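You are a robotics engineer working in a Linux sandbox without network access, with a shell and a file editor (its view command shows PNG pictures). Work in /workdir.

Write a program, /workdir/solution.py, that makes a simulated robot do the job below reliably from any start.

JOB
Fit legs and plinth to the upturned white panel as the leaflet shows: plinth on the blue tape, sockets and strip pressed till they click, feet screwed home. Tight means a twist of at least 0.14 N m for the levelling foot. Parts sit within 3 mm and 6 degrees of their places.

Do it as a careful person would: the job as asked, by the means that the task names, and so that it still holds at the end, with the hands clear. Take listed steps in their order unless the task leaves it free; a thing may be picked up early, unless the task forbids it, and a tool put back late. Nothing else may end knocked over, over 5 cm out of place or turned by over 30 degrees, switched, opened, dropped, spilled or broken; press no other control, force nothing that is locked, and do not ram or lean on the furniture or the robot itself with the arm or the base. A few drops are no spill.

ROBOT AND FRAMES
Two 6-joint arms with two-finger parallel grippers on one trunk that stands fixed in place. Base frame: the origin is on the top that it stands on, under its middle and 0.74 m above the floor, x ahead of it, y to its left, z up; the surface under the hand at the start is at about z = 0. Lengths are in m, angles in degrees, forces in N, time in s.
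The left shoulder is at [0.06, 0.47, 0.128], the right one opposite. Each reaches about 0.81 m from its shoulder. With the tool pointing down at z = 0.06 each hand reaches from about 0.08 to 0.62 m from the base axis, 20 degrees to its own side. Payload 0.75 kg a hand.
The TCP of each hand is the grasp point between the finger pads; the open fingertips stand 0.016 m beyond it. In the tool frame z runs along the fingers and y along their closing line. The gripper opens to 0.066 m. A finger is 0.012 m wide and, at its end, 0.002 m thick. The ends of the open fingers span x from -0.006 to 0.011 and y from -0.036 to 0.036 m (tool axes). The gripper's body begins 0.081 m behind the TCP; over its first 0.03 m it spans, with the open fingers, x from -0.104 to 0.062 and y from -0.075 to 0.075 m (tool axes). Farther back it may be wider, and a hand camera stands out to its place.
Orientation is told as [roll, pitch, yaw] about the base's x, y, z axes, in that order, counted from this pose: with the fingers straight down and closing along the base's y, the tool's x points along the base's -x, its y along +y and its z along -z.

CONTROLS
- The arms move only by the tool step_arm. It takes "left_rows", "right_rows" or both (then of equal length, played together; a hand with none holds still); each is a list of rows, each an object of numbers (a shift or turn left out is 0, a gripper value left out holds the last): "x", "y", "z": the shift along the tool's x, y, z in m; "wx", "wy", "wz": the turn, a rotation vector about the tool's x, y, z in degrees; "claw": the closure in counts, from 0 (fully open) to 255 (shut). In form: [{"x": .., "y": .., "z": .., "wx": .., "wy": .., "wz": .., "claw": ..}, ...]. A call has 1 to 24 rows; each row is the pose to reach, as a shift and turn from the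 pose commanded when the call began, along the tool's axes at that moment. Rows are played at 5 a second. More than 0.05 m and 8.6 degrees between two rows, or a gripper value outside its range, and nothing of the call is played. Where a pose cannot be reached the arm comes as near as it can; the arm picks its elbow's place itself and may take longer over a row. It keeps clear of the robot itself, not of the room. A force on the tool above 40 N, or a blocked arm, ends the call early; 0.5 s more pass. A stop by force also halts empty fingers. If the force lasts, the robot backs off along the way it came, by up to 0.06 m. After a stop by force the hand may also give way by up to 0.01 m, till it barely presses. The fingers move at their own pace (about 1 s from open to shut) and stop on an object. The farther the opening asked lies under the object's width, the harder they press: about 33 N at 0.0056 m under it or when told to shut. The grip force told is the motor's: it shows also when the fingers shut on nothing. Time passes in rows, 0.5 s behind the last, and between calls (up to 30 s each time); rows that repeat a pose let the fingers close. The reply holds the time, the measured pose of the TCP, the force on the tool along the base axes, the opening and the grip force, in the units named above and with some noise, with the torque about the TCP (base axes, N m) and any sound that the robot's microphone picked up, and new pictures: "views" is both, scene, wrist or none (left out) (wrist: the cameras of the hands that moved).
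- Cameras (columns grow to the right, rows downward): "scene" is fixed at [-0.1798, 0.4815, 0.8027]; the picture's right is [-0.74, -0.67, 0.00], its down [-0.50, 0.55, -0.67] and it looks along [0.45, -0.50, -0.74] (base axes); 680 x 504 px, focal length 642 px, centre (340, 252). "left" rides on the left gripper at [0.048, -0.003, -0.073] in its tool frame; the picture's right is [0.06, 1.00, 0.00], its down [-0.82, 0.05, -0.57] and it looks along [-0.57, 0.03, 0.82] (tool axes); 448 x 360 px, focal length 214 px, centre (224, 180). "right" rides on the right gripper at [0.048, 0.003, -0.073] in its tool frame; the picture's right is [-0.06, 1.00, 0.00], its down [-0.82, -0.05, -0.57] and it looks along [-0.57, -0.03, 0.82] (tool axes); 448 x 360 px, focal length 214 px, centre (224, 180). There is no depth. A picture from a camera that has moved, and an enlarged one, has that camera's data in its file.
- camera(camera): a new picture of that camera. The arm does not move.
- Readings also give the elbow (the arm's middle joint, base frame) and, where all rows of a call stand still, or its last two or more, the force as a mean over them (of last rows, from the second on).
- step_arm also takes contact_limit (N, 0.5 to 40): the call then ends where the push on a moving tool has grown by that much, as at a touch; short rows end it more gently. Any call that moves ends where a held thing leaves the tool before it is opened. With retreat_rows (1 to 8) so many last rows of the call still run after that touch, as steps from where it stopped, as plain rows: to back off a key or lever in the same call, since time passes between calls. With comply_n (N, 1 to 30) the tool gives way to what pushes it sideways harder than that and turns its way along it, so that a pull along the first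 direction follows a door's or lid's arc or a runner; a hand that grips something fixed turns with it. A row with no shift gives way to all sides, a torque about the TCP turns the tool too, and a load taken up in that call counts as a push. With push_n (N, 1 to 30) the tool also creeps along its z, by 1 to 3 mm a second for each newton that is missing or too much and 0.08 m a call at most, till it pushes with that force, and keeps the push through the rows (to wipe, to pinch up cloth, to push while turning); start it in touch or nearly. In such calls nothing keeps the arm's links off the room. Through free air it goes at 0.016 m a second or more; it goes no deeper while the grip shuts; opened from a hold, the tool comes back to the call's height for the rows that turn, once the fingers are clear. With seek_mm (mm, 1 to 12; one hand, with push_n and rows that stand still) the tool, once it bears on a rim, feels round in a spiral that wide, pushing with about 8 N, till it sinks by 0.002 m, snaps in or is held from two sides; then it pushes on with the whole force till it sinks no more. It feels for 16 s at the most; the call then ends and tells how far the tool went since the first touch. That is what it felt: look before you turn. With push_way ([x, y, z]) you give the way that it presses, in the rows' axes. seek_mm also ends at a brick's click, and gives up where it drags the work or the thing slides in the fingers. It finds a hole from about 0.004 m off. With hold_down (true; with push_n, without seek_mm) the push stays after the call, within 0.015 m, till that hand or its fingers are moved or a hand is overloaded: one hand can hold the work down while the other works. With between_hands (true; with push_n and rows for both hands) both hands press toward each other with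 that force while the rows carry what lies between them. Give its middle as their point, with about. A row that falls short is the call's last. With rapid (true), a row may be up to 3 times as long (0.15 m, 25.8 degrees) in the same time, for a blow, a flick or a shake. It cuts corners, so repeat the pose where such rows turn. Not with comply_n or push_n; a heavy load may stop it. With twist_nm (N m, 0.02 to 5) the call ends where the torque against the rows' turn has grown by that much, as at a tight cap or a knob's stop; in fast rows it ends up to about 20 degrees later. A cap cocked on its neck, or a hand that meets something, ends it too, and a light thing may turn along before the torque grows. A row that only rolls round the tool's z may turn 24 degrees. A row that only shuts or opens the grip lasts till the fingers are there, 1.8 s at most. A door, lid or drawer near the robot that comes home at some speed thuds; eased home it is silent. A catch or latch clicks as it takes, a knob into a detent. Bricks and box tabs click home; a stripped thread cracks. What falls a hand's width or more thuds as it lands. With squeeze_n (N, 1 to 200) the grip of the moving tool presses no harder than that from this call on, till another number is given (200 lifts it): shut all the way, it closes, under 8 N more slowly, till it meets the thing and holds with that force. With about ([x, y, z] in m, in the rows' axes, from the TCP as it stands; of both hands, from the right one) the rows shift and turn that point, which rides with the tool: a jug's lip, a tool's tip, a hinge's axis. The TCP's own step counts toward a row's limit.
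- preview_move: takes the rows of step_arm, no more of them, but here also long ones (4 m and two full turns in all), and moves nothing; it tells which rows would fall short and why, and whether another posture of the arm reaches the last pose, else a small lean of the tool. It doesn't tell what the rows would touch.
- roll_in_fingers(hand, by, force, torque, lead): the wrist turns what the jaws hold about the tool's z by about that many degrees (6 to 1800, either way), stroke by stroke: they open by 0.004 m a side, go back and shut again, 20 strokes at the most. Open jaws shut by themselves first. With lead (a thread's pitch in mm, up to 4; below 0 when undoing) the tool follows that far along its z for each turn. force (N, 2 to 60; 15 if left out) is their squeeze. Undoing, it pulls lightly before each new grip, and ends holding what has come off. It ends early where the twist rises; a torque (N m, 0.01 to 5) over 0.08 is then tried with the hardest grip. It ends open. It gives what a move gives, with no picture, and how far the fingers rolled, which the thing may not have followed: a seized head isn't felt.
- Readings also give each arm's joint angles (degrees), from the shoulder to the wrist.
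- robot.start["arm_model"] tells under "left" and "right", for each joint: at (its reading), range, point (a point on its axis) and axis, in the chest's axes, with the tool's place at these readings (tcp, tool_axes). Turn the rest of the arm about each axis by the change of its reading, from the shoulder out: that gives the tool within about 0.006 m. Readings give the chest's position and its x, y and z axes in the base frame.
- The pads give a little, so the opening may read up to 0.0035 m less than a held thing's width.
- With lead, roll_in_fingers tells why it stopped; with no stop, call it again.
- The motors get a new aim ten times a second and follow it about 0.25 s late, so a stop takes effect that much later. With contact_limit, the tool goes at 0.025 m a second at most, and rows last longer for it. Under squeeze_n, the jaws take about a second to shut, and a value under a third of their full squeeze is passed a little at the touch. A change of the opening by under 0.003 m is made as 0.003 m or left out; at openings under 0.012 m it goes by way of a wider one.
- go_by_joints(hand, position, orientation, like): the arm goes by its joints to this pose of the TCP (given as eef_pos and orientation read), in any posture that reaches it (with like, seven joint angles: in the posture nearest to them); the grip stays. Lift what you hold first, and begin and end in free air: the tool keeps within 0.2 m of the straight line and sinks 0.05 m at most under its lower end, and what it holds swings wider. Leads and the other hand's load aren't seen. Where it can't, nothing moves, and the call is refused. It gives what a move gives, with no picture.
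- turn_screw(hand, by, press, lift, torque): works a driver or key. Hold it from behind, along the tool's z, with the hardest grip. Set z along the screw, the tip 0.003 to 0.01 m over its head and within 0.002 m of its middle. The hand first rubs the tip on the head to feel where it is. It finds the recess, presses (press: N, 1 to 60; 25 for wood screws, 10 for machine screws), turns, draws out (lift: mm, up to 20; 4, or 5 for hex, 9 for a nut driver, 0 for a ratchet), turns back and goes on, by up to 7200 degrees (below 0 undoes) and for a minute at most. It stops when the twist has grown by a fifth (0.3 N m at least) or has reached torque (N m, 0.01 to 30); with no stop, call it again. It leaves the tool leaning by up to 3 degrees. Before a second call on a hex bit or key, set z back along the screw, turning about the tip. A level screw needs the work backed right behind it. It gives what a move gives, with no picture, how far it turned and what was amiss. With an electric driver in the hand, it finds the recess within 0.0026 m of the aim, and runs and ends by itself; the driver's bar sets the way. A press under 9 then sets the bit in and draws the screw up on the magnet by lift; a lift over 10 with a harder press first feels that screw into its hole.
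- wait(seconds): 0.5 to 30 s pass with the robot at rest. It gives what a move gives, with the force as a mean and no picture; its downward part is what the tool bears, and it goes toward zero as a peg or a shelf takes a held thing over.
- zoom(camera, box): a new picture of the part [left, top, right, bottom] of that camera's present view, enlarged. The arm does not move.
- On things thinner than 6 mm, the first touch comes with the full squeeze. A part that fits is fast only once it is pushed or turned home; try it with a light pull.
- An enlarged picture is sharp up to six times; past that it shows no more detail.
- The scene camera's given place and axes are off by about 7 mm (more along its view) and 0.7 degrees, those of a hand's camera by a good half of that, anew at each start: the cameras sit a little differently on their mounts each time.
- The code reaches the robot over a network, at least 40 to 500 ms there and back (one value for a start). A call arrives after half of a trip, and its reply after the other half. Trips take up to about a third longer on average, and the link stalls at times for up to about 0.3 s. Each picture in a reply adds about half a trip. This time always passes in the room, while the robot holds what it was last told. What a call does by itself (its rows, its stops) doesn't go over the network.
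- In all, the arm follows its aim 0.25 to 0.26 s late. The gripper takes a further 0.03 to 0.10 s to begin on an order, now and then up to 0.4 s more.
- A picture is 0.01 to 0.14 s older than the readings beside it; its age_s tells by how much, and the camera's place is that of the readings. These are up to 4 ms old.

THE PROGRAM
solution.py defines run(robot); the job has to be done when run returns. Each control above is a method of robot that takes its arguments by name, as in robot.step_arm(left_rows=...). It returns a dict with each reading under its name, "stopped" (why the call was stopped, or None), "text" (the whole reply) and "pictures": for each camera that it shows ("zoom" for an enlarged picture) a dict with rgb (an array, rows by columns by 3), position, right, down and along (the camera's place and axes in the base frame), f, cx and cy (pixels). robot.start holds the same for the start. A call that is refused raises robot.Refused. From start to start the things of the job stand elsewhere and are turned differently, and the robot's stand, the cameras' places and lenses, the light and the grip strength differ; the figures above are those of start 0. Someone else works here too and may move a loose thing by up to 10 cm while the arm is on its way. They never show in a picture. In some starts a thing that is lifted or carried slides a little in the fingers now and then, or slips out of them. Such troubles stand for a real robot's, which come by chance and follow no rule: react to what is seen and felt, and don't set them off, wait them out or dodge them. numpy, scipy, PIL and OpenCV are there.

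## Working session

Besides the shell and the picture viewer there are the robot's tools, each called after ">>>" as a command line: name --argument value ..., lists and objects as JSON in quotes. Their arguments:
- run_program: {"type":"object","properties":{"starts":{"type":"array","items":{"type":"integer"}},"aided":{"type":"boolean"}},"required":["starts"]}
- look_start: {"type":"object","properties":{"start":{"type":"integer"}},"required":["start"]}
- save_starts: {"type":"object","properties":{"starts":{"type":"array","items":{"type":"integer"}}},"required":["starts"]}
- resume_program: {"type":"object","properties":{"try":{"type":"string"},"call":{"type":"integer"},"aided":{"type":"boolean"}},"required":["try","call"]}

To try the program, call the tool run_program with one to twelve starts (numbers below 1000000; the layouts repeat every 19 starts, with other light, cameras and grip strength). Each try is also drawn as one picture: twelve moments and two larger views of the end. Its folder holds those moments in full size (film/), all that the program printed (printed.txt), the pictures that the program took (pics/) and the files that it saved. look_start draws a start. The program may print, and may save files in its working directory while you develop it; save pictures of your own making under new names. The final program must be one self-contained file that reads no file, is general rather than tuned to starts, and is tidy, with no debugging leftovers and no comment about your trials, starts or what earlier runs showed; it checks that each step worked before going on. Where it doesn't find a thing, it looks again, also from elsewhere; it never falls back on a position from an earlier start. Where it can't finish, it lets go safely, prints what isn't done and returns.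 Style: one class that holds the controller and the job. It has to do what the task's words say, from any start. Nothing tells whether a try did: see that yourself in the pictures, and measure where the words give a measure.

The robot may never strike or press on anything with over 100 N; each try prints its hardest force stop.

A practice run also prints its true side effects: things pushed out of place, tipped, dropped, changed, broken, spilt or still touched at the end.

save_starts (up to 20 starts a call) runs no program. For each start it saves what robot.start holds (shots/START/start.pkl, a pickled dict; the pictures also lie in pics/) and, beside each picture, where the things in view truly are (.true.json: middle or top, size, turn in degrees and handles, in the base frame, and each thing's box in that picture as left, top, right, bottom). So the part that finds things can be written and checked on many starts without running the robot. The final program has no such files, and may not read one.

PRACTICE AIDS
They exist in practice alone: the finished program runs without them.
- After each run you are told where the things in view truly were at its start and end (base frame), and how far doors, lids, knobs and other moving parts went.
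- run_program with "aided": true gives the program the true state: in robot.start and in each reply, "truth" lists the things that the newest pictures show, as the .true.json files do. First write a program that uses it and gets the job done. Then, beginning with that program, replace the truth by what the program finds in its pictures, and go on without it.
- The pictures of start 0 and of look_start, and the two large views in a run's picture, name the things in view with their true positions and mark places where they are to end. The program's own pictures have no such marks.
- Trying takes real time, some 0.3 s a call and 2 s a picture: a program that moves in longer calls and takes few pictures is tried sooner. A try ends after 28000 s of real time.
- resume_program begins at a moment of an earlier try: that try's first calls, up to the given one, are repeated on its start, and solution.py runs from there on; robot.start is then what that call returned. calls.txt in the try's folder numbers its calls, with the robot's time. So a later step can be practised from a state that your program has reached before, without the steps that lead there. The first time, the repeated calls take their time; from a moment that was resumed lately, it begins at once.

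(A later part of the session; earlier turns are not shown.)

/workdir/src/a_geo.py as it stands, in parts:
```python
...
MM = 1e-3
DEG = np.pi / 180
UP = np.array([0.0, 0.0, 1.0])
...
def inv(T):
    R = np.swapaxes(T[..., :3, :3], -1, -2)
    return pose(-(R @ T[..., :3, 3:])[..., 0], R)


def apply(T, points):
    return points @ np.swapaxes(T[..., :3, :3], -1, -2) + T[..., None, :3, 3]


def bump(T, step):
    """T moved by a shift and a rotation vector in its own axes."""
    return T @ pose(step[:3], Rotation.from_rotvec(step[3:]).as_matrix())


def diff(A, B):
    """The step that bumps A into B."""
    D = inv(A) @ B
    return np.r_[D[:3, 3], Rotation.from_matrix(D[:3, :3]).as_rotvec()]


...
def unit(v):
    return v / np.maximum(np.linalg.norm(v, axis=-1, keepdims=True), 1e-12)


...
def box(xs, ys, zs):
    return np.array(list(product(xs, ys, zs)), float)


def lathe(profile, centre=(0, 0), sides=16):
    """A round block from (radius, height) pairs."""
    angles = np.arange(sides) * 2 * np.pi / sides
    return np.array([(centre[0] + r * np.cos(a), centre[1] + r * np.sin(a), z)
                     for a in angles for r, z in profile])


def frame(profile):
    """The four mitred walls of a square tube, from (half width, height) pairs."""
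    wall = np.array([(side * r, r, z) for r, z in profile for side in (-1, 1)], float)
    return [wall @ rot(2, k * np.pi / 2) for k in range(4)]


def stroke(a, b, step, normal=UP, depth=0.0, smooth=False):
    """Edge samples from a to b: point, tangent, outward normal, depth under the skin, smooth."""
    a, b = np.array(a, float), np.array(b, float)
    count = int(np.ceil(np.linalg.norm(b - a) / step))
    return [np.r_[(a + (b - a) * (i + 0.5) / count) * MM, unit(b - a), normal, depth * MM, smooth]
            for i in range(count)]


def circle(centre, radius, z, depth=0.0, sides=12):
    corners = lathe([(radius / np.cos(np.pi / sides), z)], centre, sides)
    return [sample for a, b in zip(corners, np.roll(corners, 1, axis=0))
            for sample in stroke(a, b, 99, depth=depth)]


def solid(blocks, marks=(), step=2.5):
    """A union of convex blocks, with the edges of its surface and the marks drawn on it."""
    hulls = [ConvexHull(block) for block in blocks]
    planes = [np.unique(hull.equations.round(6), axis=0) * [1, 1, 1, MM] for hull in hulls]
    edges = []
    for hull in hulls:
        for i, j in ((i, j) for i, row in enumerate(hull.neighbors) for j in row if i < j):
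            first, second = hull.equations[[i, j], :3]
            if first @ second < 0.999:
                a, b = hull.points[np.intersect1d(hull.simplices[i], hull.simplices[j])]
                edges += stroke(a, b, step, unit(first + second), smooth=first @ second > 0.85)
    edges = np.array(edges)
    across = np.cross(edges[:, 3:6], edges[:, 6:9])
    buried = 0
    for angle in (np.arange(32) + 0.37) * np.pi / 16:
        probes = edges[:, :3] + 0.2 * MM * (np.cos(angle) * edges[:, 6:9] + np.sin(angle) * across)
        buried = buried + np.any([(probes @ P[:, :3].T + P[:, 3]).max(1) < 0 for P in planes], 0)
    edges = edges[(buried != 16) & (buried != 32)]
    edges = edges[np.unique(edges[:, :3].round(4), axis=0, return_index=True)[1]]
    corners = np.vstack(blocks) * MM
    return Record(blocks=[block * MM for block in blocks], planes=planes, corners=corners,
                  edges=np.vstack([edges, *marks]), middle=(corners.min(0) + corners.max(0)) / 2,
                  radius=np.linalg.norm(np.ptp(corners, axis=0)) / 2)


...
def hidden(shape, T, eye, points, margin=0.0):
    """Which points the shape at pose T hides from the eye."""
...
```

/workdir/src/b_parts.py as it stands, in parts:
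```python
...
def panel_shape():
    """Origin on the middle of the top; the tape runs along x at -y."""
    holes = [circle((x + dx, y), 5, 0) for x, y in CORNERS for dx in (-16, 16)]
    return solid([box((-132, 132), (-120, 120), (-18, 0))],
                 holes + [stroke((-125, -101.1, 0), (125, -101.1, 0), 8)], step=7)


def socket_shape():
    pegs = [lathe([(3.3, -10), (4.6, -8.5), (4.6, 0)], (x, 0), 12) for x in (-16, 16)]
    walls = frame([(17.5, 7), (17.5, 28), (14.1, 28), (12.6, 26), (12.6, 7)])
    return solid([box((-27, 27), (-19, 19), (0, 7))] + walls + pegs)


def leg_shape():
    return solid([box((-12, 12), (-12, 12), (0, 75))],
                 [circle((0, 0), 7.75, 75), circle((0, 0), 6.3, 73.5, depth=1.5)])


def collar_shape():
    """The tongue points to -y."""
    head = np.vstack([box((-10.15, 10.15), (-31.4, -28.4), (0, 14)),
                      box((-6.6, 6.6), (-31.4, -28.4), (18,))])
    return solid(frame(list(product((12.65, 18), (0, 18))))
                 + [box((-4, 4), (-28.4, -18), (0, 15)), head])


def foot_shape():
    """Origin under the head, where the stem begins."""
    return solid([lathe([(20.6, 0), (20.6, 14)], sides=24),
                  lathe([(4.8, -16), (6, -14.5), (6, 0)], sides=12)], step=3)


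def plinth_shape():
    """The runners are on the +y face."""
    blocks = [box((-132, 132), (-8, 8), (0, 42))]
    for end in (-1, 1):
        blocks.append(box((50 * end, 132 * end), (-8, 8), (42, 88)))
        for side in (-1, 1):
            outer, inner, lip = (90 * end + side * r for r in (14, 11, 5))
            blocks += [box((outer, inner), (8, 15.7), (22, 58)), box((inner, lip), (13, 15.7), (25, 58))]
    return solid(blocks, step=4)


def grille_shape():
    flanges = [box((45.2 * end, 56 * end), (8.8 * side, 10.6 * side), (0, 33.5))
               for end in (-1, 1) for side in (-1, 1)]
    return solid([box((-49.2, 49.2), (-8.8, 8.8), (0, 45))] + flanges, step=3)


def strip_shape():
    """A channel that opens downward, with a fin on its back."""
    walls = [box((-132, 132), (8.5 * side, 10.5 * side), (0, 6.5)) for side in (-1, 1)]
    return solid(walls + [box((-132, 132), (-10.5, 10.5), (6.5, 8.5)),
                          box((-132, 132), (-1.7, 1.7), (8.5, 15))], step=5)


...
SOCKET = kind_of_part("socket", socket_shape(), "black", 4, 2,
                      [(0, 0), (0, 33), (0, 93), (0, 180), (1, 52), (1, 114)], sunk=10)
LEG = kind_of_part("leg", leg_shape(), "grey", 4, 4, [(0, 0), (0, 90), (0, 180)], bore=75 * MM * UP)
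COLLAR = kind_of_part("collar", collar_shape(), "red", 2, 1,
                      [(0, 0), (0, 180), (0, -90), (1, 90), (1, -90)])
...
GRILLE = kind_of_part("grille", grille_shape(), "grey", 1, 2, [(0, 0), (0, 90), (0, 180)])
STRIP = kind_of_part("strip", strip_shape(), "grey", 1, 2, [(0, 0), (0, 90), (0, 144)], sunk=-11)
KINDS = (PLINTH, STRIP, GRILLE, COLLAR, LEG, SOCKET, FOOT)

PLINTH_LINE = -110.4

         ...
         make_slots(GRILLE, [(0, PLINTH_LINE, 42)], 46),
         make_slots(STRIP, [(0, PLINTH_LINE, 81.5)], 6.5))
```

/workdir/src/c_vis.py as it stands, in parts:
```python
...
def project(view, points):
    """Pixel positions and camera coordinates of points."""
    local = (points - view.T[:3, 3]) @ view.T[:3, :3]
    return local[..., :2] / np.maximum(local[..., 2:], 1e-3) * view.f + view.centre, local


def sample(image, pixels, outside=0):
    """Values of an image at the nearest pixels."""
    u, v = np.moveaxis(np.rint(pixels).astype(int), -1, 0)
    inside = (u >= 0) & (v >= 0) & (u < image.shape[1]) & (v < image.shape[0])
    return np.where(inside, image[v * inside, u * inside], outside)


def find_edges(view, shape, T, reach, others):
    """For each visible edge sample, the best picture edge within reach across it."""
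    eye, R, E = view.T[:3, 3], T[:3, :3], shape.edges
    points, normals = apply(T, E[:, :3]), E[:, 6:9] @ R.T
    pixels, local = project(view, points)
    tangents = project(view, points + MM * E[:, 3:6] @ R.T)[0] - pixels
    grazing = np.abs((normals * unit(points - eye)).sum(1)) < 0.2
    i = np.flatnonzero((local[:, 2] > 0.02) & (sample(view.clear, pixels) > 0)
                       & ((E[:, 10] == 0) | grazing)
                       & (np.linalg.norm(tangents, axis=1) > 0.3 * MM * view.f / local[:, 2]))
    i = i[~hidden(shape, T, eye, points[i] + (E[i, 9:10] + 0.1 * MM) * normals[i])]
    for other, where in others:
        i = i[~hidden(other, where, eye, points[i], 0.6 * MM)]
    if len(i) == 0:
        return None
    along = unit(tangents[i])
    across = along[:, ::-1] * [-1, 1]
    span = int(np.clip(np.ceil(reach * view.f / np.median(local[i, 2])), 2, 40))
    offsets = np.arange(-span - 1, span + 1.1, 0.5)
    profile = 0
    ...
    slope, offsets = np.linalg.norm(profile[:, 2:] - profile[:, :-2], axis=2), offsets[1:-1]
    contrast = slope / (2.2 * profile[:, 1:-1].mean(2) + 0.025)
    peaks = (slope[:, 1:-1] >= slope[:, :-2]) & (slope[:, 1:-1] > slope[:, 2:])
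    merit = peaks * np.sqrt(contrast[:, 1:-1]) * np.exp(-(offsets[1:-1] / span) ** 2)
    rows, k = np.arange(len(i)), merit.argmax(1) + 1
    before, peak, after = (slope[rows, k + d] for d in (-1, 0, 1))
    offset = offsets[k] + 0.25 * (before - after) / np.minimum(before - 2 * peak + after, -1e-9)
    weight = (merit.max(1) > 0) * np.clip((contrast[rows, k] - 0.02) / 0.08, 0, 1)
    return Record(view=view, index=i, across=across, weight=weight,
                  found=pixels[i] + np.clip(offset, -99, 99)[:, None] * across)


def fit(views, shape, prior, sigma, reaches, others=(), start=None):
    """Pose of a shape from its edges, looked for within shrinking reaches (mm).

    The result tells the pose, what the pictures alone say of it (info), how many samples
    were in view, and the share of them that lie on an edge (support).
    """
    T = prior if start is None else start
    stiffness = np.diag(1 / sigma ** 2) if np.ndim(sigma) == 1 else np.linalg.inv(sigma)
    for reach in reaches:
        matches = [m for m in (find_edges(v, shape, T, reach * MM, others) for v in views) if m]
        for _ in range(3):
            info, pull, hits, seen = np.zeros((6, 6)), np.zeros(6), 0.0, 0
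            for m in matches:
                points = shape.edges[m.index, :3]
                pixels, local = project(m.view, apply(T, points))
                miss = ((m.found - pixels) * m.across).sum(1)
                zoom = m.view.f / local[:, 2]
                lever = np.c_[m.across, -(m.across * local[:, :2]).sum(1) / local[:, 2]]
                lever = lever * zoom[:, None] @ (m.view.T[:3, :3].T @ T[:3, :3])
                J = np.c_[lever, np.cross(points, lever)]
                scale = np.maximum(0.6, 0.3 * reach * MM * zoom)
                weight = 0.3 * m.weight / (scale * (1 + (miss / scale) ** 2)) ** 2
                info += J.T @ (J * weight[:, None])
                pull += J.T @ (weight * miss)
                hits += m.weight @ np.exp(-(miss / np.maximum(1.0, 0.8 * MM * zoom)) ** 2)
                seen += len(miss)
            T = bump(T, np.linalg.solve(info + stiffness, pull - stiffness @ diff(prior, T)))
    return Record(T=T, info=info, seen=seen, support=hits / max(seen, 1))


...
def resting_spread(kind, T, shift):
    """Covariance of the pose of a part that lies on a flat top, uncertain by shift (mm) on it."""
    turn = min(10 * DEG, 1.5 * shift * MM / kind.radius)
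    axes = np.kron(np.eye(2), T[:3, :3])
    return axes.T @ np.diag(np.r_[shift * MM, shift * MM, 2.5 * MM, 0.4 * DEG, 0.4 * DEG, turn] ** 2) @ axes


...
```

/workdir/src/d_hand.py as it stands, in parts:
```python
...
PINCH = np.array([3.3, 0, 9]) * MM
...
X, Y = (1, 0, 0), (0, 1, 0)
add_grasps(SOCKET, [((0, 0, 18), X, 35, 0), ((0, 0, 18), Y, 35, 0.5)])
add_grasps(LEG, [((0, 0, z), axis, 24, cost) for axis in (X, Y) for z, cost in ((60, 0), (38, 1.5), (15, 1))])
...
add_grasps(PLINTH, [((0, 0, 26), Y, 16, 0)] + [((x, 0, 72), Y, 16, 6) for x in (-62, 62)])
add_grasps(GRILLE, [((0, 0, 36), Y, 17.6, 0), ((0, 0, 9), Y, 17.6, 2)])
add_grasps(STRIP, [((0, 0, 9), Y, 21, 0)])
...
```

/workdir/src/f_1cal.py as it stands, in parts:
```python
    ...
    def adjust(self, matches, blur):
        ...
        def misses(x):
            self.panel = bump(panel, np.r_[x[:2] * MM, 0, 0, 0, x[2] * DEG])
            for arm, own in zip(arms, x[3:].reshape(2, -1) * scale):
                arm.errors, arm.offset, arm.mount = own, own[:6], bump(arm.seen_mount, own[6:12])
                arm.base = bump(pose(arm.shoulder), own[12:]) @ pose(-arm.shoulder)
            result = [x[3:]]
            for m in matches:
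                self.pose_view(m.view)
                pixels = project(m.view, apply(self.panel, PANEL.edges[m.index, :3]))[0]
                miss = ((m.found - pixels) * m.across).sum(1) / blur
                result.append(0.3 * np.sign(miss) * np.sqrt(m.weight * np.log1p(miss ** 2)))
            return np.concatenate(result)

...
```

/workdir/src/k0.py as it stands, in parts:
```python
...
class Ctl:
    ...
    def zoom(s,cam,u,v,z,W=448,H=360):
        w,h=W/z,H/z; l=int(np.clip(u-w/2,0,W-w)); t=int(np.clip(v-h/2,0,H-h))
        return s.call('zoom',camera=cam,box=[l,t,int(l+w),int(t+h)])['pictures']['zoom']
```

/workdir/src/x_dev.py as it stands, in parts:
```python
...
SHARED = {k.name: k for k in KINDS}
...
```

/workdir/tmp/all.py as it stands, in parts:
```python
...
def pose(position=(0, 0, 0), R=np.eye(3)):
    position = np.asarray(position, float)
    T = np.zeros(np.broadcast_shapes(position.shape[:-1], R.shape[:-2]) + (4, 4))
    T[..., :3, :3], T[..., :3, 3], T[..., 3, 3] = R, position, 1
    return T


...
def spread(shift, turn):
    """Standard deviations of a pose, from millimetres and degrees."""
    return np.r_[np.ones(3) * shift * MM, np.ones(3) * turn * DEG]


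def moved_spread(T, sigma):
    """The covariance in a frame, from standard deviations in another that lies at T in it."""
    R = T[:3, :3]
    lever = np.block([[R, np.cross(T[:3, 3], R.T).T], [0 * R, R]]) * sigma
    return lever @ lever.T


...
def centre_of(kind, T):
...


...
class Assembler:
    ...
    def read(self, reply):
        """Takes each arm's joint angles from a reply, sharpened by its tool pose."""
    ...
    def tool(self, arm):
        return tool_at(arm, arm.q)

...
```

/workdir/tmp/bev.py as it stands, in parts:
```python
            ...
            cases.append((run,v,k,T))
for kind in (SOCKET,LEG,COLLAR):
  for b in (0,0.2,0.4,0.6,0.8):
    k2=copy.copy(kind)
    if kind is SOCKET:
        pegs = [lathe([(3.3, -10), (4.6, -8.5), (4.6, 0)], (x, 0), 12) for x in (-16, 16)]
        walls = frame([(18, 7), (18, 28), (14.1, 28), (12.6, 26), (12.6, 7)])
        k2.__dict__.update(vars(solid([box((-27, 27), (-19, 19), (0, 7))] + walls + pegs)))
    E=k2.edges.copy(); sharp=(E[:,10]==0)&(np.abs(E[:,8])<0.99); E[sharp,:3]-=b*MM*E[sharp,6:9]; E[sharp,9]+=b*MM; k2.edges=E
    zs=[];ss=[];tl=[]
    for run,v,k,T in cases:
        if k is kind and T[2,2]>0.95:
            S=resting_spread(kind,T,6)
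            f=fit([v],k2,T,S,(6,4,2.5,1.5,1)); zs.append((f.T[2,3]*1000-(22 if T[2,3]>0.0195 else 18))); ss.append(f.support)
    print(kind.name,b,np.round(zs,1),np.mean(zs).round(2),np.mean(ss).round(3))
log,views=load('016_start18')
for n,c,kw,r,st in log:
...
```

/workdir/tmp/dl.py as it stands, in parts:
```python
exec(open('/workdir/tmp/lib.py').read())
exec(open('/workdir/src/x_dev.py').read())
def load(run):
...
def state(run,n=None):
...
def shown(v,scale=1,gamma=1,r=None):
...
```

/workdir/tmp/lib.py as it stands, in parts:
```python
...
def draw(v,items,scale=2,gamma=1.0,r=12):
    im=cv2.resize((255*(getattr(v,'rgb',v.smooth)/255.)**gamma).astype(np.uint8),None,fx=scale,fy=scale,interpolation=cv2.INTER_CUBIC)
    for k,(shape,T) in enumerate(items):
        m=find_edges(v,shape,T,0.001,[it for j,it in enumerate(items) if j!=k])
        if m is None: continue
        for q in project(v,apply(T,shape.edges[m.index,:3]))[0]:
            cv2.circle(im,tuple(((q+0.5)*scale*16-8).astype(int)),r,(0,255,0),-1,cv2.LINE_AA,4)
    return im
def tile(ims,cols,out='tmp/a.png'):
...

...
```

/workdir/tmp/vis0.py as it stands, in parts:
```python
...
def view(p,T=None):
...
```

View /workdir/tmp/a.png

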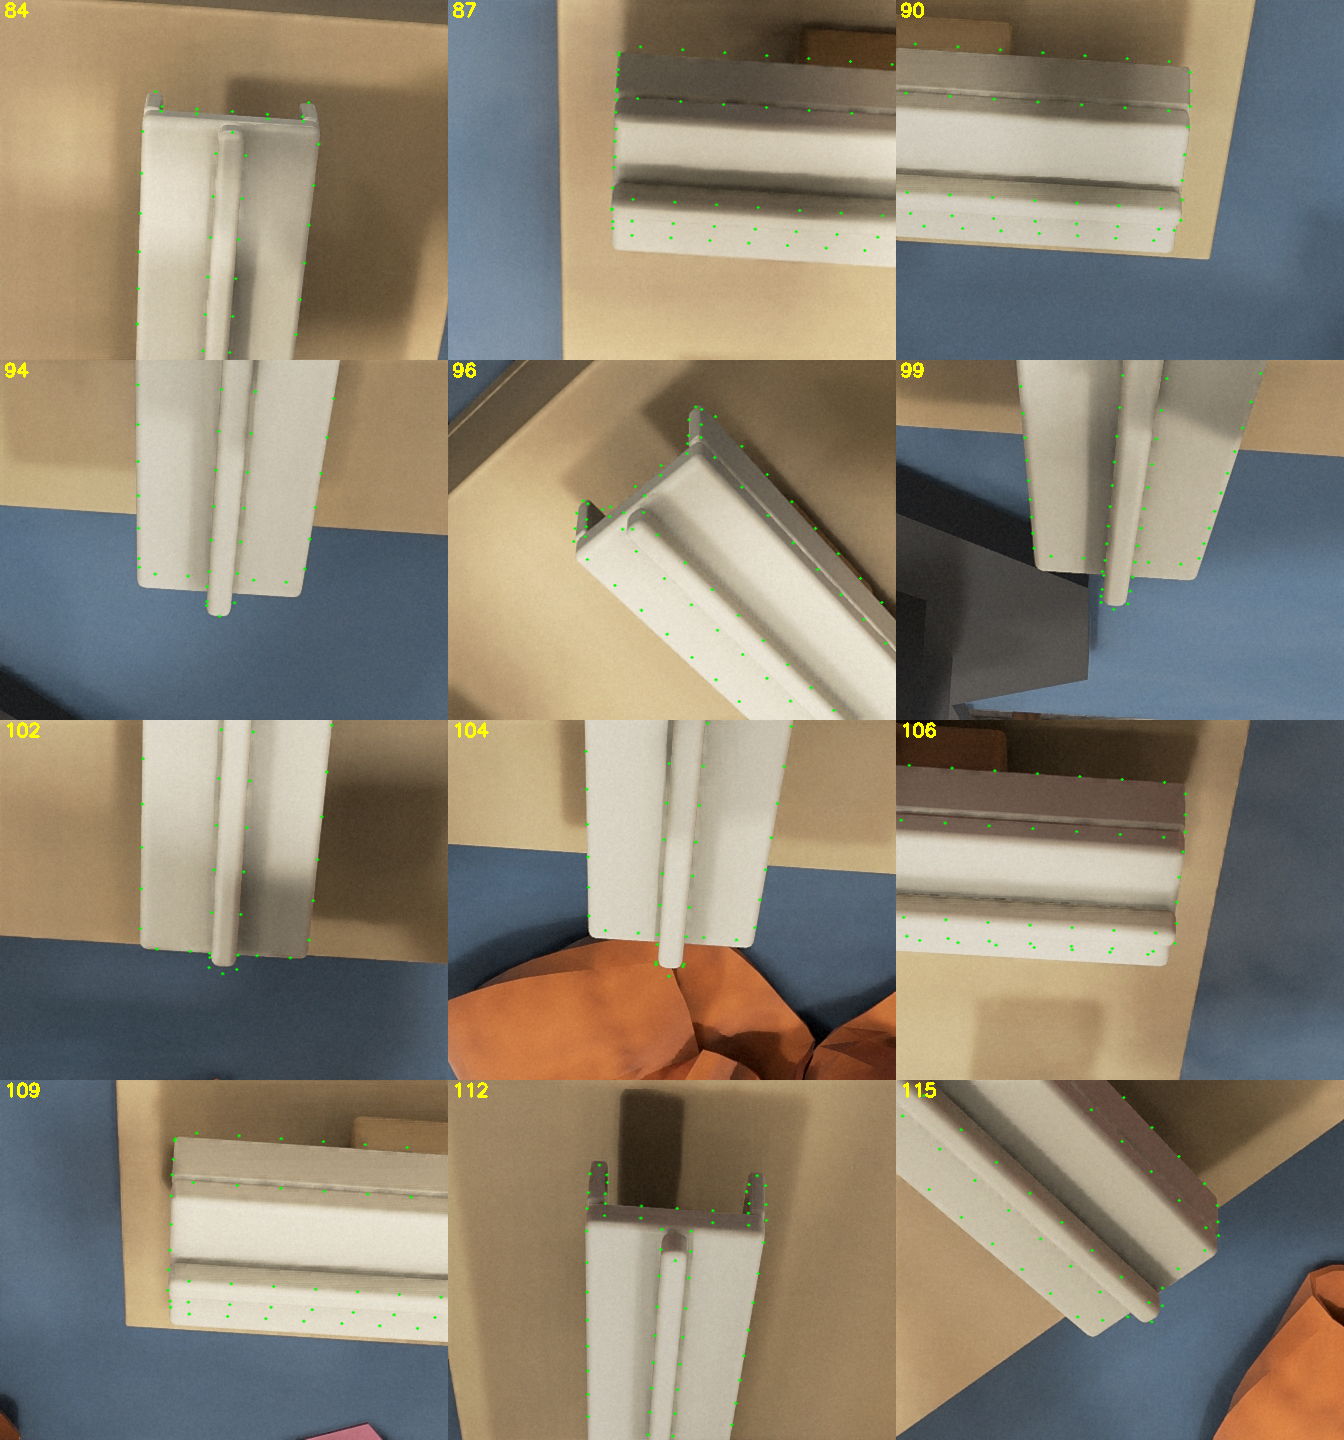

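```bash
cd /workdir && export OMP_NUM_THREADS=1 OPENBLAS_NUM_THREADS=1 && cat > tmp/ed.py <<'E'
def sub(f,a,b):
    f='/workdir/src/'+f
    s=open(f).read(); assert s.count(a)==1,(f,a,s.count(a)); open(f,'w').write(s.replace(a,b))
E
python3 - <<'E'
exec(open('tmp/ed.py').read())
sub('a_geo.py','''def stroke(a, b, step, normal=UP, depth=0.0, smooth=False):
    """Edge samples from a to b: point, tangent, outward normal, depth under the skin, smooth."""''','''def stroke(a, b, step, normal=UP, depth=0.0, smooth=False, rounding=0.0):
    """Edge samples from a to b: point, tangent, outward normal, depth under the skin, smooth, radius."""''')
sub('a_geo.py','normal, depth * MM, smooth]','normal, depth * MM, smooth, rounding * MM]')
sub('a_geo.py','''def solid(blocks, marks=(), step=2.5):
    """A union of convex blocks, with the edges of its surface and the marks drawn on it."""''','''def solid(blocks, marks=(), step=2.5, rounding=0.0):
    """A union of convex blocks, with the edges of its surface and the marks drawn on it.

    rounding is the radius of the square outer edges, for all blocks or for each.
    """''')
sub('a_geo.py','''    for hull in hulls:
        for i, j in''','''    for hull, radius in zip(hulls, np.broadcast_to(rounding, len(hulls))):
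        for i, j in''')
sub('a_geo.py','''                edges += stroke(a, b, step, unit(first + second), smooth=first @ second > 0.85)
''','''                outer = abs(first @ second) < 0.1 and (first + second)[:2] @ (a + b)[:2] > 0
                edges += stroke(a, b, step, unit(first + second), 0, first @ second > 0.85, radius * outer)
''')
sub('c_vis.py','''    points, normals = apply(T, E[:, :3]), E[:, 6:9] @ R.T
    pixels, local = project(view, points)
    tangents = project(view, points + MM * E[:, 3:6] @ R.T)[0] - pixels
    grazing = np.abs((normals * unit(points - eye)).sum(1)) < 0.2
    i = np.flatnonzero((local[:, 2] > 0.02) & (sample(view.clear, pixels) > 0)
                       & ((E[:, 10] == 0) | grazing)
                       & (np.linalg.norm(tangents, axis=1) > 0.3 * MM * view.f / local[:, 2]))
    i = i[~hidden(shape, T, eye, points[i] + (E[i, 9:10] + 0.1 * MM) * normals[i])]
''','''    sideways = unit(np.cross(E[:, 3:6], E[:, :3] - apply(inv(T), eye[None])))
    facing = (sideways * E[:, 6:9]).sum(1, keepdims=True)
    outline = np.abs(facing[:, 0]) > np.where(E[:, 10], 0.97, 0.707)
    own = E[:, :3] + E[:, 11:] * (np.where(outline[:, None], np.sign(facing) * sideways, E[:, 6:9])
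                                  - np.sqrt(2) * E[:, 6:9])
    points = apply(T, own)
    pixels, local = project(view, points)
    tangents = project(view, points + MM * E[:, 3:6] @ R.T)[0] - pixels
    i = np.flatnonzero((local[:, 2] > 0.02) & (sample(view.clear, pixels) > 0)
                       & (outline | (E[:, 10] == 0) & (E[:, 11] < MM))
                       & (np.linalg.norm(tangents, axis=1) > 0.3 * MM * view.f / local[:, 2]))
    i = i[~hidden(shape, T, eye, apply(T, E[i, :3] + (E[i, 9:10] + 0.1 * MM) * E[i, 6:9]))]
''')
sub('c_vis.py','return Record(view=view, index=i, across','return Record(view=view, points=own[i], across')
sub('c_vis.py','''                points = shape.edges[m.index, :3]
                pixels, local = project(m.view, apply(T, points))''','''                pixels, local = project(m.view, apply(T, m.points))''')
sub('c_vis.py','np.cross(points, lever)','np.cross(m.points, lever)')
sub('f_1cal.py','PANEL.edges[m.index, :3]','m.points')
s=open('tmp/lib.py').read().replace('shape.edges[m.index,:3]','m.points'); open('tmp/lib.py','w').write(s)
E
cat > tmp/dim.py <<'E'
exec(open('tmp/dl.py').read())
def socket(a=27,b=19,h0=7,w=18,h=28,i1=14.1,i0=12.6,c=2,r=1.5,r2=1.5):
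    pegs = [lathe([(3.3, -10), (4.6, -8.5), (4.6, 0)], (x, 0), 12) for x in (-16, 16)]
    return solid([box((-a,a),(-b,b),(0,h0))]+frame([(w,h0),(w,h),(i1,h),(i0,h-c),(i0,h0)])+pegs,rounding=[r]+[r2]*4+[0,0],step=2)
def collar(i=12.65,w=18,h=18,nw=4,nh=15,y0=28.4,y1=31.4,hw=10.15,tw=6.6,hh=14,r=2,r2=0.5):
    head = np.vstack([box((-hw,hw),(-y1,-y0),(0,hh)),box((-tw,tw),(-y1,-y0),(h,))])
    return solid(frame(list(product((i,w),(0,h))))+[box((-nw,nw),(-y0,-w),(0,nh)),head],rounding=[r]*4+[r2]*2,step=2)
def leg(w=12,r1=7.75,r0=6.3,c=1.5,r=1.2):
    return solid([box((-w,w),(-w,w),(0,75))],[circle((0,0),r1,75),circle((0,0),r0,75-c,depth=c)],rounding=r)
def foot(R=20.8,Rt=19.5,h=14,c=1.5):
    return solid([lathe([(Rt,0),(R,c),(R,h-c),(Rt,h)],sides=24)],step=3)
def grille(a=49.2,b=8.8,h=45,f0=45.2,f1=56,t=10.6,fh=36,r=0.4):
    return solid([box((-a,a),(-b,b),(0,h))]+[box((f0*e,f1*e),(b*s,t*s),(0,fh)) for e in(-1,1) for s in(-1,1)],step=2.5,rounding=r)
def strip(L=132,i=8.5,o=10.5,h0=7,h1=10,f=1.5,h=15,r=0.7):
    return solid([box((-L,L),(i*s,o*s),(0,h0)) for s in(-1,1)]+[box((-L,L),(-o,o),(h0,h1)),box((-L,L),(-f,f),(h1,h))],step=2.5,rounding=min(r,0.95))
def plinth(L=132,t=8,h0=42,n=50,h=88,o=14,i=11,l=5,d=15.7,dl=13,z0=22,z1=58,l0=25,l1=55,r=0.4):
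    B=[box((-L,L),(-t,t),(0,h0))]
    for e in(-1,1):
        B.append(box((n*e,L*e),(-t,t),(h0,h)))
        for s in(-1,1):
            a,b,c=(90*e+s*x for x in(o,i,l)); B+=[box((a,b),(t,d),(z0,z1)),box((b,c),(dl,d),(l0,l1))]
    return solid(B,step=3,rounding=r)
import inspect
for name in sys.argv[1:]:
    log,views=load('018_start1' if name=='strip' else '017_start2')
    vs=[v for v in views if v.tag[0]==name and v.n not in ((96,103) if name!='strip' else ())]
    fn=globals()[name]; P={k:p.default for k,p in inspect.signature(fn).parameters.items()}; keys=list(P); x=np.array(list(P.values()),float); x0=x.copy()
    kind=SHARED[name]; T=vs[0].items[0][1]; Ts=None
    T=fit(vs,fn(*x),T,resting_spread(kind,T,4),(4,3,2,1.2,0.8)).T; Ts=[T]*len(vs)
    for it in range(4):
        S=fn(*x); ms=[find_edges(v,S,t,0.7*MM,()) for v,t in zip(vs,Ts)]
        # nearest-sample derivative of the model points
        from scipy.spatial import cKDTree
        D=[]
        for k in range(len(x)):
            y=x.copy(); y[k]+=0.05; S2=fn(*y); d=[]
            for v,t,m in zip(vs,Ts,ms):
                m2=find_edges(v,S2,t,0.7*MM,()); dist,j=cKDTree(m2.points).query(m.points)
                dp=((project(v,apply(t,m2.points[j]))[0]-project(v,apply(t,m.points))[0])*m.across).sum(1)/0.05
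                d.append(np.where(np.abs(dp)<3*v.f/130,dp,0))
            D.append(np.concatenate(d))
        D=np.array(D).T; n=len(x); rows=[]; res=[]; o=0; N=n+6+3*len(vs)
        for a,(v,t,m) in enumerate(zip(vs,Ts,ms)):
            px,loc=project(v,apply(t,m.points)); miss=((m.found-px)*m.across).sum(1); zoom=v.f/loc[:,2]
            lev=np.c_[m.across,-(m.across*loc[:,:2]).sum(1)/loc[:,2]]*zoom[:,None]@(v.T[:3,:3].T@t[:3,:3])
            J=np.zeros((len(miss),N)); J[:,:n]=D[o:o+len(miss)]; o+=len(miss); J[:,n:n+3]=lev*MM; J[:,n+3:n+6]=np.cross(m.points,lev)*DEG; J[:,n+6+3*a:n+9+3*a]=lev*MM
            sc=0.2*MM*zoom; w=np.sqrt(0.2*m.weight)/(sc*(1+(miss/sc)**2)); rows.append(J*w[:,None]); res.append(miss*w)
        off=np.concatenate([diff(T,t)[:3]/MM for t in Ts]); sig=np.r_[np.full(n,0.3),[9,9,0.5,.2,.2,9],np.full(3*len(vs),0.25)]
        rows.append(np.diag(1/sig)); res.append(-np.r_[x-x0,np.zeros(6),off]/sig)
        A=np.vstack(rows); dx=np.linalg.lstsq(A,np.concatenate(res),rcond=None)[0]; x=x+dx[:n]
        T=bump(T,dx[n:n+6]/U); Ts=[bump(T,np.r_[(off+dx[n+6:])[3*a:3*a+3]*MM,0,0,0]) for a in range(len(vs))]
    sd=np.sqrt(np.diag(np.linalg.inv(A.T@A)))
    print(name,' '.join('%s=%.2f(%.2f)'%t for t in zip(keys,x,sd)),'z',T[2,3]*1000,'off rms',np.std(off).round(2))
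E
(python3 tmp/dim.py socket collar leg foot & python3 tmp/dim.py grille strip plinth; wait)
```

```text
socket a=26.86(0.09) b=18.89(0.09) h0=7.18(0.24) w=17.81(0.06) h=27.79(0.18) i1=13.83(0.04) i0=12.35(0.06) c=1.66(0.13) r=1.54(0.26) r2=1.80(0.18) z 22.81110001899922 off rms 0.12
collar i=12.44(0.03) w=17.89(0.05) h=17.98(0.09) nw=3.94(0.08) nh=15.04(0.14) y0=28.08(0.07) y1=30.99(0.08) hw=9.98(0.07) tw=6.51(0.11) hh=13.97(0.17) r=1.97(0.15) r2=0.51(0.19) z 22.21997619056625 off rms 0.13
leg w=11.85(0.08) r1=7.76(0.11) r0=6.27(0.10) c=1.46(0.21) r=1.30(0.27) z 22.179068191745387 off rms 0.04
foot R=20.85(0.09) Rt=19.54(0.11) h=14.04(0.23) c=1.58(0.19) z 22.645198273415645 off rms 0.03
grille a=49.21(0.12) b=8.60(0.03) h=45.09(0.14) f0=45.08(0.11) f1=55.90(0.11) t=10.52(0.05) fh=36.01(0.14) r=0.45(0.12) z 22.32708618278168 off rms 0.08
strip L=131.90(0.09) i=8.48(0.12) o=10.39(0.03) h0=7.17(0.21) h1=10.36(0.11) f=1.34(0.03) h=14.39(0.11) r=0.20(0.12) z 33.61151737093122 off rms 0.08
plinth L=131.87(0.07) t=7.90(0.03) h0=41.95(0.10) n=50.12(0.05) h=87.90(0.11) o=13.89(0.05) i=11.01(0.08) l=5.10(0.06) d=15.45(0.05) dl=12.78(0.10) z0=22.05(0.14) z1=57.87(0.13) l0=25.03(0.16) l1=55.03(0.26) r=0.36(0.11) z 22.272097291359774 off rms 0.12
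```

```bash
cd /workdir && export OMP_NUM_THREADS=1 OPENBLAS_NUM_THREADS=1 && python3 - <<'E'
exec(open('tmp/ed.py').read())
f='b_parts.py'
sub(f,'(125, -101.1, 0), 8)], step=7)','(125, -101.1, 0), 8)], step=7, rounding=0.5)')
sub(f,'frame([(17.5, 7), (17.5, 28), (14.1, 28), (12.6, 26), (12.6, 7)])','frame([(17.9, 7), (17.9, 28), (13.9, 28), (12.4, 26.4), (12.4, 7)])')
sub(f,'solid([box((-27, 27), (-19, 19), (0, 7))] + walls + pegs)','solid([box((-26.9, 26.9), (-18.9, 18.9), (0, 7))] + walls + pegs, rounding=1.7)')
sub(f,'''    return solid([box((-12, 12), (-12, 12), (0, 75))],
                 [circle((0, 0), 7.75, 75), circle((0, 0), 6.3, 73.5, depth=1.5)])''','''    return solid([box((-11.9, 11.9), (-11.9, 11.9), (0, 75))],
                 [circle((0, 0), 7.75, 75), circle((0, 0), 6.3, 73.5, depth=1.5)], rounding=1.3)''')
sub(f,'''    head = np.vstack([box((-10.15, 10.15), (-31.4, -28.4), (0, 14)),
                      box((-6.6, 6.6), (-31.4, -28.4), (18,))])
    return solid(frame(list(product((12.65, 18), (0, 18))))
                 + [box((-4, 4), (-28.4, -18), (0, 15)), head])''','''    head = np.vstack([box((-10, 10), (-31, -28), (0, 14)), box((-6.5, 6.5), (-31, -28), (18,))])
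    return solid(frame(list(product((12.5, 17.9), (0, 18)))) + [box((-4, 4), (-28, -17.9), (0, 15)), head],
                 rounding=[2] * 4 + [0.5] * 2)''')
sub(f,'lathe([(20.6, 0), (20.6, 14)], sides=24)','lathe([(19.5, 0), (20.9, 1.5), (20.9, 12.5), (19.5, 14)], sides=24)')
sub(f,'(8, 15.7), (22, 58)), box((inner, lip), (13, 15.7), (25, 58))]','(8, 15.5), (22, 58)), box((inner, lip), (12.8, 15.5), (25, 55))]')
sub(f,'return solid(blocks, step=4)','return solid(blocks, step=4, rounding=0.6)')
sub(f,'box((45.2 * end, 56 * end), (8.8 * side, 10.6 * side), (0, 33.5))','box((45, 56), (8.6, 10.6), (0, 36)) * (end, side, 1)')
sub(f,'box((-49.2, 49.2), (-8.8, 8.8), (0, 45))] + flanges, step=3)','box((-49.2, 49.2), (-8.6, 8.6), (0, 45))] + flanges, step=3, rounding=0.45)')
sub(f,'(8.5 * side, 10.5 * side), (0, 6.5))','(8.5 * side, 10.4 * side), (0, 7))')
sub(f,'''(-10.5, 10.5), (6.5, 8.5)),
                          box((-132, 132), (-1.7, 1.7), (8.5, 15))], step=5)''','''(-10.4, 10.4), (7, 10.3)),
                          box((-132, 132), (-1.4, 1.4), (10.3, 14.5))], step=5, rounding=0.3)''')
sub(f,'PLINTH_LINE = -110.4','PLINTH_LINE = -110')
sub(f,'81.5)], 6.5)','81)], 7)')
sub(f,'sunk=-11)','sunk=-11.5)')
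sub('d_hand.py','[((0, 0, 18), X, 35, 0), ((0, 0, 18), Y, 35, 0.5)]','[((0, 0, 18), X, 36, 0), ((0, 0, 18), Y, 36, 0.5)]')
sub('d_hand.py','Y, 17.6, 0), ((0, 0, 9), Y, 17.6, 2)','Y, 17, 0), ((0, 0, 9), Y, 17, 2)')
s=open('tmp/bev.py').read()
s=s[:s.index('for kind in')]+'''for kind in (SOCKET,LEG,COLLAR):
    zs=[];ss=[]
    for run,v,k,T in cases:
        if k is kind and T[2,2]>0.95:
            f=fit([v],k,T,resting_spread(kind,T,6),(6,4,2.5,1.5,1)); zs.append((f.T[2,3]*1000-(22 if T[2,3]>0.0195 else 18))); ss.append(f.support)
    print(kind.name,np.round(zs,1),np.mean(zs).round(2),np.round(ss,2))
for run in ('016_start1','016_start2','016_start18'):
    log,views=load(run); last=None
    for v in views:
        if v.state[2] is not None and (last is None or v.n>last+6):
            k=v.state[2]; g=v.state[3]
            f=fit([v],k,v.tool@inv(g),moved_spread(g@pose(PINCH),spread((1.5,.5,1.5),(1,3,1))),(3,2,1.2,0.8))
            print(run,v.n,k.name,round(f.support,2),f.seen,diff(g,inv(f.T)@v.tool)*U)
        if v.state[2] is not None: last=v.n
'''
open('tmp/bev.py','w').write(s)
E
python3 tmp/bev.py
```

```text
socket [ 0.4  0.9 -2.6  4.1  0.3  0.2  0.5  0. ] 0.48 [0.8 0.8 0.5 0.9 0.8 0.8 0.8 0.8]
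leg [ 0.5 -0.3  0.1 -0.2 -0.6 -0.3 -0.8 -0.9 -0.2] -0.31 [0.9 0.8 0.9 0.9 0.9 0.8 0.8 0.7 0.8]
collar [ 0.1  0.3 -0.5 -0.2 -0.2] -0.09 [0.9 0.8 0.8 0.9 0.8]
016_start1 90 socket 0.78 155 [-0.4  0.3  1.1  0.  -0.2  0. ]
016_start1 111 socket 0.87 144 [-1.  -0.2  0.2 -0.   0.2  0.3]
016_start1 130 socket 0.9 135 [-1.3 -0.4  0.9 -0.  -0.1 -0.3]
016_start1 150 socket 0.57 157 [-1.4 -0.9  1.1 -0.5  3.2 -0.2]
016_start1 172 leg 0.93 94 [-1.2 -0.7 -0.4 -0.1 -1.9  0. ]
016_start1 192 leg 0.95 85 [-1.1 -0.1  0.8  0.3 -0.   0.1]
016_start1 213 leg 0.95 94 [-0.6  0.7  1.3  0.2 -0.3  0.1]
016_start1 234 leg 0.89 76 [ 0.7  1.1 -0.1  0.  -0.9  0.4]
016_start1 250 leg 0.64 91 [-0.8 -0.3 -0.3 -0.5 -0.8 -0.2]
016_start1 276 collar 0.85 164 [-1.2 -1.1 -1.3 -0.  -0.5  0.1]
016_start1 297 collar 0.95 149 [-0.8 -0.3  1.4 -0.1  0.   0.1]
016_start2 90 socket 0.69 153 [ 1.4 -0.2  0.5  0.  -1.3  0.2]
016_start2 109 socket 0.8 151 [-0.2 -1.1  0.9  0.5 -0.5  0.1]
016_start2 133 socket 0.66 155 [ 0.8  0.3  0.3  0.1 -1.7  0.2]
016_start2 157 socket 0.87 138 [-0.5 -0.6  1.   0.   0.2  0.1]
016_start2 189 leg 0.9 72 [-0.   0.4  0.4  0.5 -0.1 -0.2]
016_start2 210 leg 0.94 83 [-1.2 -0.2  1.3  0.3 -0.2 -0.3]
016_start2 230 leg 0.89 73 [-0.2  0.4  0.5 -0.  -0.6  0.1]
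016_start2 249 leg 0.95 87 [ 0.  -0.8  1.  -0.5 -0.5 -0.2]
016_start2 269 collar 0.82 164 [-0.4 -0.7  1.3  0.1  1.4  0.6]
016_start2 291 collar 0.87 161 [-0.8 -0.7  2.1 -0.1  0.1  0.3]
016_start2 306 collar 0.82 161 [-0.4  0.2  1.3 -0.4  0.8 -0.3]
016_start18 90 socket 0.74 152 [-0.4  0.3  1.2  0.  -0.4 -0.1]
016_start18 111 socket 0.78 154 [-0.4 -0.6  1.6  0.  -0.3  0.3]
016_start18 133 socket 0.74 125 [-0.4 -0.8  1.   0.1  0.2  0. ]
016_start18 150 socket 0.77 112 [-1.2 -0.2  1.3  0.1  1.9 -0.3]
016_start18 162 socket 0.63 154 [-1.6 -0.6  0.4 -0.2 -0.8  0.2]
016_start18 171 socket 0.63 153 [-0.8 -0.1  0.9  0.  -0.4  0.1]
```

```bash
cd /workdir && export OMP_NUM_THREADS=1 OPENBLAS_NUM_THREADS=1 && cat > tmp/bev2.py <<'E'
s=open('tmp/bev.py').read(); exec(s[:s.index('for kind in')])
ims=[]
def crop(v,k,T):
    v.items=[(k,T)]; im=shown(v,3,0.6,r=18); c=(project(v,centre_of(k,T))[0]*3).astype(int); im=np.pad(im,((300,300),(300,300),(0,0)))
    return im[c[1]+300-210:c[1]+300+210,c[0]+300-220:c[0]+300+220]
for run,v,k,T in cases:
    if k is SOCKET and T[2,2]>0.95:
        f=fit([v],k,T,resting_spread(k,T,6),(6,4,2.5,1.5,1))
        if abs(f.T[2,3]-0.022)>0.002: print(run,v.n,T[:3,3]*1000,f.T[:3,3]*1000); ims.append(crop(v,k,f.T))
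for run,n in (('016_start1',150),('016_start2',90),('016_start2',133),('016_start18',162)):
    v=[v for v in load(run)[1] if v.n==n][0]; k=v.state[2]; g=v.state[3]
    f=fit([v],k,v.tool@inv(g),moved_spread(g@pose(PINCH),spread((1.5,.5,1.5),(1,3,1))),(3,2,1.2,0.8)); ims.append(crop(v,k,f.T))
tile(ims,3)
E
python3 tmp/bev2.py
```

```text
016_start2 84 [225.2 312.7  15.3] [227.9 312.2  15.4]
```

View /workdir/tmp/a.png

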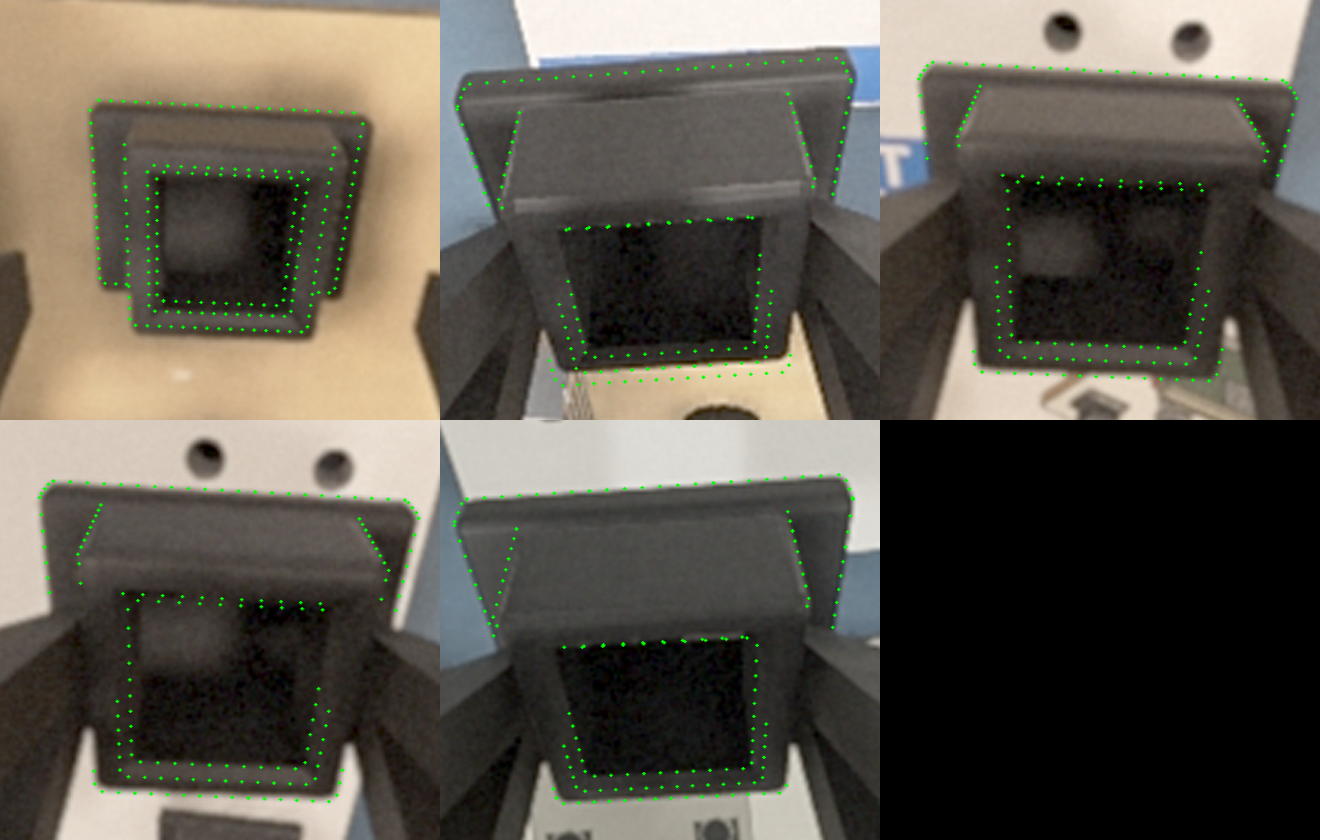

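```bash
cd /workdir && grep -E "MOVE|pick look|set |step_arm|gripped" runs/016_start1/notes.txt | cut -c1-150; grep -E "MOVE|pick look" runs/016_start2/notes.txt | cut -c1-150 | head -12
```

```text
[82 91s] MOVE socket cost=0.03 arm=left at=[232.7 270.9  22.1] to=[215.4  15.8  18. ] stop=False
[84 113s] pick look merit=0.81 moved=[ 0.3 -0.3 -1.5  0.1  0.1 -0.2]
[87 118s] gripped width=34.7 miss=[-0.8 -0.1 -0.1  0.1 -0.   0.1]
[98 138s] step_arm stop=None text=['heard: snap']
[101 143s] MOVE socket cost=0.81 arm=right at=[ 229.6 -321.5   22.3] to=[ 222.6 -124.    18. ] stop=False
[105 156s] pick look merit=0.86 moved=[ 0.6  0.2 -0.7 -0.   0.2  0.5]
[108 161s] gripped width=34.7 miss=[ 0.4 -0.3 -0.5  0.2  0.  -0.3]
[118 179s] step_arm stop=None text=['heard: snap']
[121 184s] MOVE socket cost=1.17 arm=right at=[193.2 132.5   9.9] to=[ 402.3 -113.9   18. ] stop=False
[123 187s] pick look merit=0.77 moved=[ 0.5  0.7 -1.7 -0.1  0.2  0.2]
[127 193s] gripped width=34.7 miss=[ 0.  -0.1 -1.7  0.1  0.2  0.1]
[138 211s] step_arm stop=None text=['heard: snap']
[141 216s] MOVE socket cost=1.26 arm=right at=[ 172.9 -243.6   10.1] to=[395.8  26.1  18. ] stop=False
[143 219s] pick look merit=0.85 moved=[-0.9 -1.3 -0.5  0.1 -0.2 -0.2]
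[147 226s] gripped width=34.7 miss=[ 0.5  0.3  0.  -0.4  0.1  0.2]
[159 246s] step_arm stop=None text=['heard: snap']
[162 251s] MOVE leg cost=0.02 arm=right at=[ 299.8 -324.8   20.8] to=[215.7  17.2  25. ] stop=False
[164 257s] pick look merit=0.54 moved=[ 0.9 -1.3 -0.3  0.2 -0.   0. ]
[168 263s] gripped width=22.6 miss=[ 0.2  0.2 -0.5  0.1 -0.1 -0.2]
[184 292s] MOVE leg cost=0.03 arm=right at=[ 302.7 -240.1   21.8] to=[ 221.5 -124.5   25. ] stop=False
[186 295s] pick look merit=0.82 moved=[ 0.4  1.1 -1.5 -0.1  0.   1.3]
[189 300s] gripped width=22.6 miss=[-0.1 -0.4 -1.1  0.2  0.   0.1]
[203 322s] MOVE leg cost=0.26 arm=left at=[303.1 270.6  21.5] to=[394.9  23.2  25. ] stop=False
[206 330s] pick look merit=0.88 moved=[ 0.5 -0.3 -2.  -0.1  0.   0.6]
[209 335s] gripped width=23.0 miss=[-0.1 -0.6 -0.4  0.1  0.   0.1]
[225 363s] MOVE leg cost=5.07 arm=left at=[301.8 186.6  21.6] to=[306.4 -10.4  18. ] stop=True
[227 370s] pick look merit=0.88 moved=[ 0.6 -0.1 -1.4 -0.   0.1  1.3]
[230 375s] gripped width=23.0 miss=[-0.8 -1.   0.   0.2 -0.2 -0.1]
[236 388s] set at=[ 0.4  0.1 -2.3] F=[ 4.7 -8.2  4. ] width=23.0
[238 391s] MOVE leg cost=0.02 arm=right at=[306.4 -10.4  18. ] to=[ 401.3 -116.2   25. ] stop=False
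[242 403s] pick look merit=0.88 moved=[-2.2 -0.2 -2.  -0.  -0.1  2. ]
[247 411s] gripped width=23.0 miss=[ 0.2 -0.6  0.6  0.2 -0.2  0. ]
[266 442s] MOVE collar cost=0.61 arm=right at=[ 453.  -245.3   22.1] to=[214.6  15.8  46. ] stop=False
[269 449s] pick look merit=0.89 moved=[-0.7 -1.4 -2.1  0.   0.  -0.3]
[273 455s] gripped width=34.7 miss=[-0.   0.6 -1.2 -0.2  0.1  0.2]
[288 484s] MOVE collar cost=2.97 arm=right at=[ 450.1 -329.4   21.7] to=[394.5  24.   46. ] stop=False
[291 491s] pick look merit=0.85 moved=[-0.2  0.2 -1.3  0.1  0.   0.1]
[294 496s] gripped width=34.7 miss=[-1.  -0.3 -0.1  0.1 -0.1  0. ]
[82 90s] MOVE socket cost=0.04 arm=left at=[225.2 312.7  15.3] to=[428.1 103.3  18. ] stop=False
[84 110s] pick look merit=0.68 moved=[ 0.4 -1.   5.9  0.   0.1  0.4]
[100 138s] MOVE socket cost=0.06 arm=right at=[ 239.1 -179.5   17.9] to=[430.2 -77.1  18. ] stop=False
[103 146s] pick look merit=0.87 moved=[-0.6 -1.3  2.8  0.1 -0.1  0.5]
[124 179s] MOVE socket cost=0.07 arm=left at=[229.4 229.   21.5] to=[287.8 102.3  18. ] stop=False
[127 187s] pick look merit=0.74 moved=[ 0.1 -0.5 -0.5 -0.1  0.1 -0.2]
[147 218s] MOVE socket cost=0.9 arm=right at=[ 240.9 -263.6   21.7] to=[289.4 -77.9  18. ] stop=False
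[151 230s] pick look merit=0.92 moved=[-0.2  0.5 -0.8 -0.1  0.1  0.5]
[179 276s] MOVE leg cost=0.02 arm=left at=[299.7 231.3  22.2] to=[287.5 102.5  25. ] stop=False
[183 288s] pick look merit=0.8 moved=[-0.9 -0.5 -1.5 -0.   0.   0.1]
[201 317s] MOVE leg cost=0.02 arm=right at=[ 309.9 -178.9   21.6] to=[288.8 -75.9  25. ] stop=False
[204 327s] pick look merit=0.82 moved=[-0.5  1.3 -1.9 -0.1 -0.   0.6]
```

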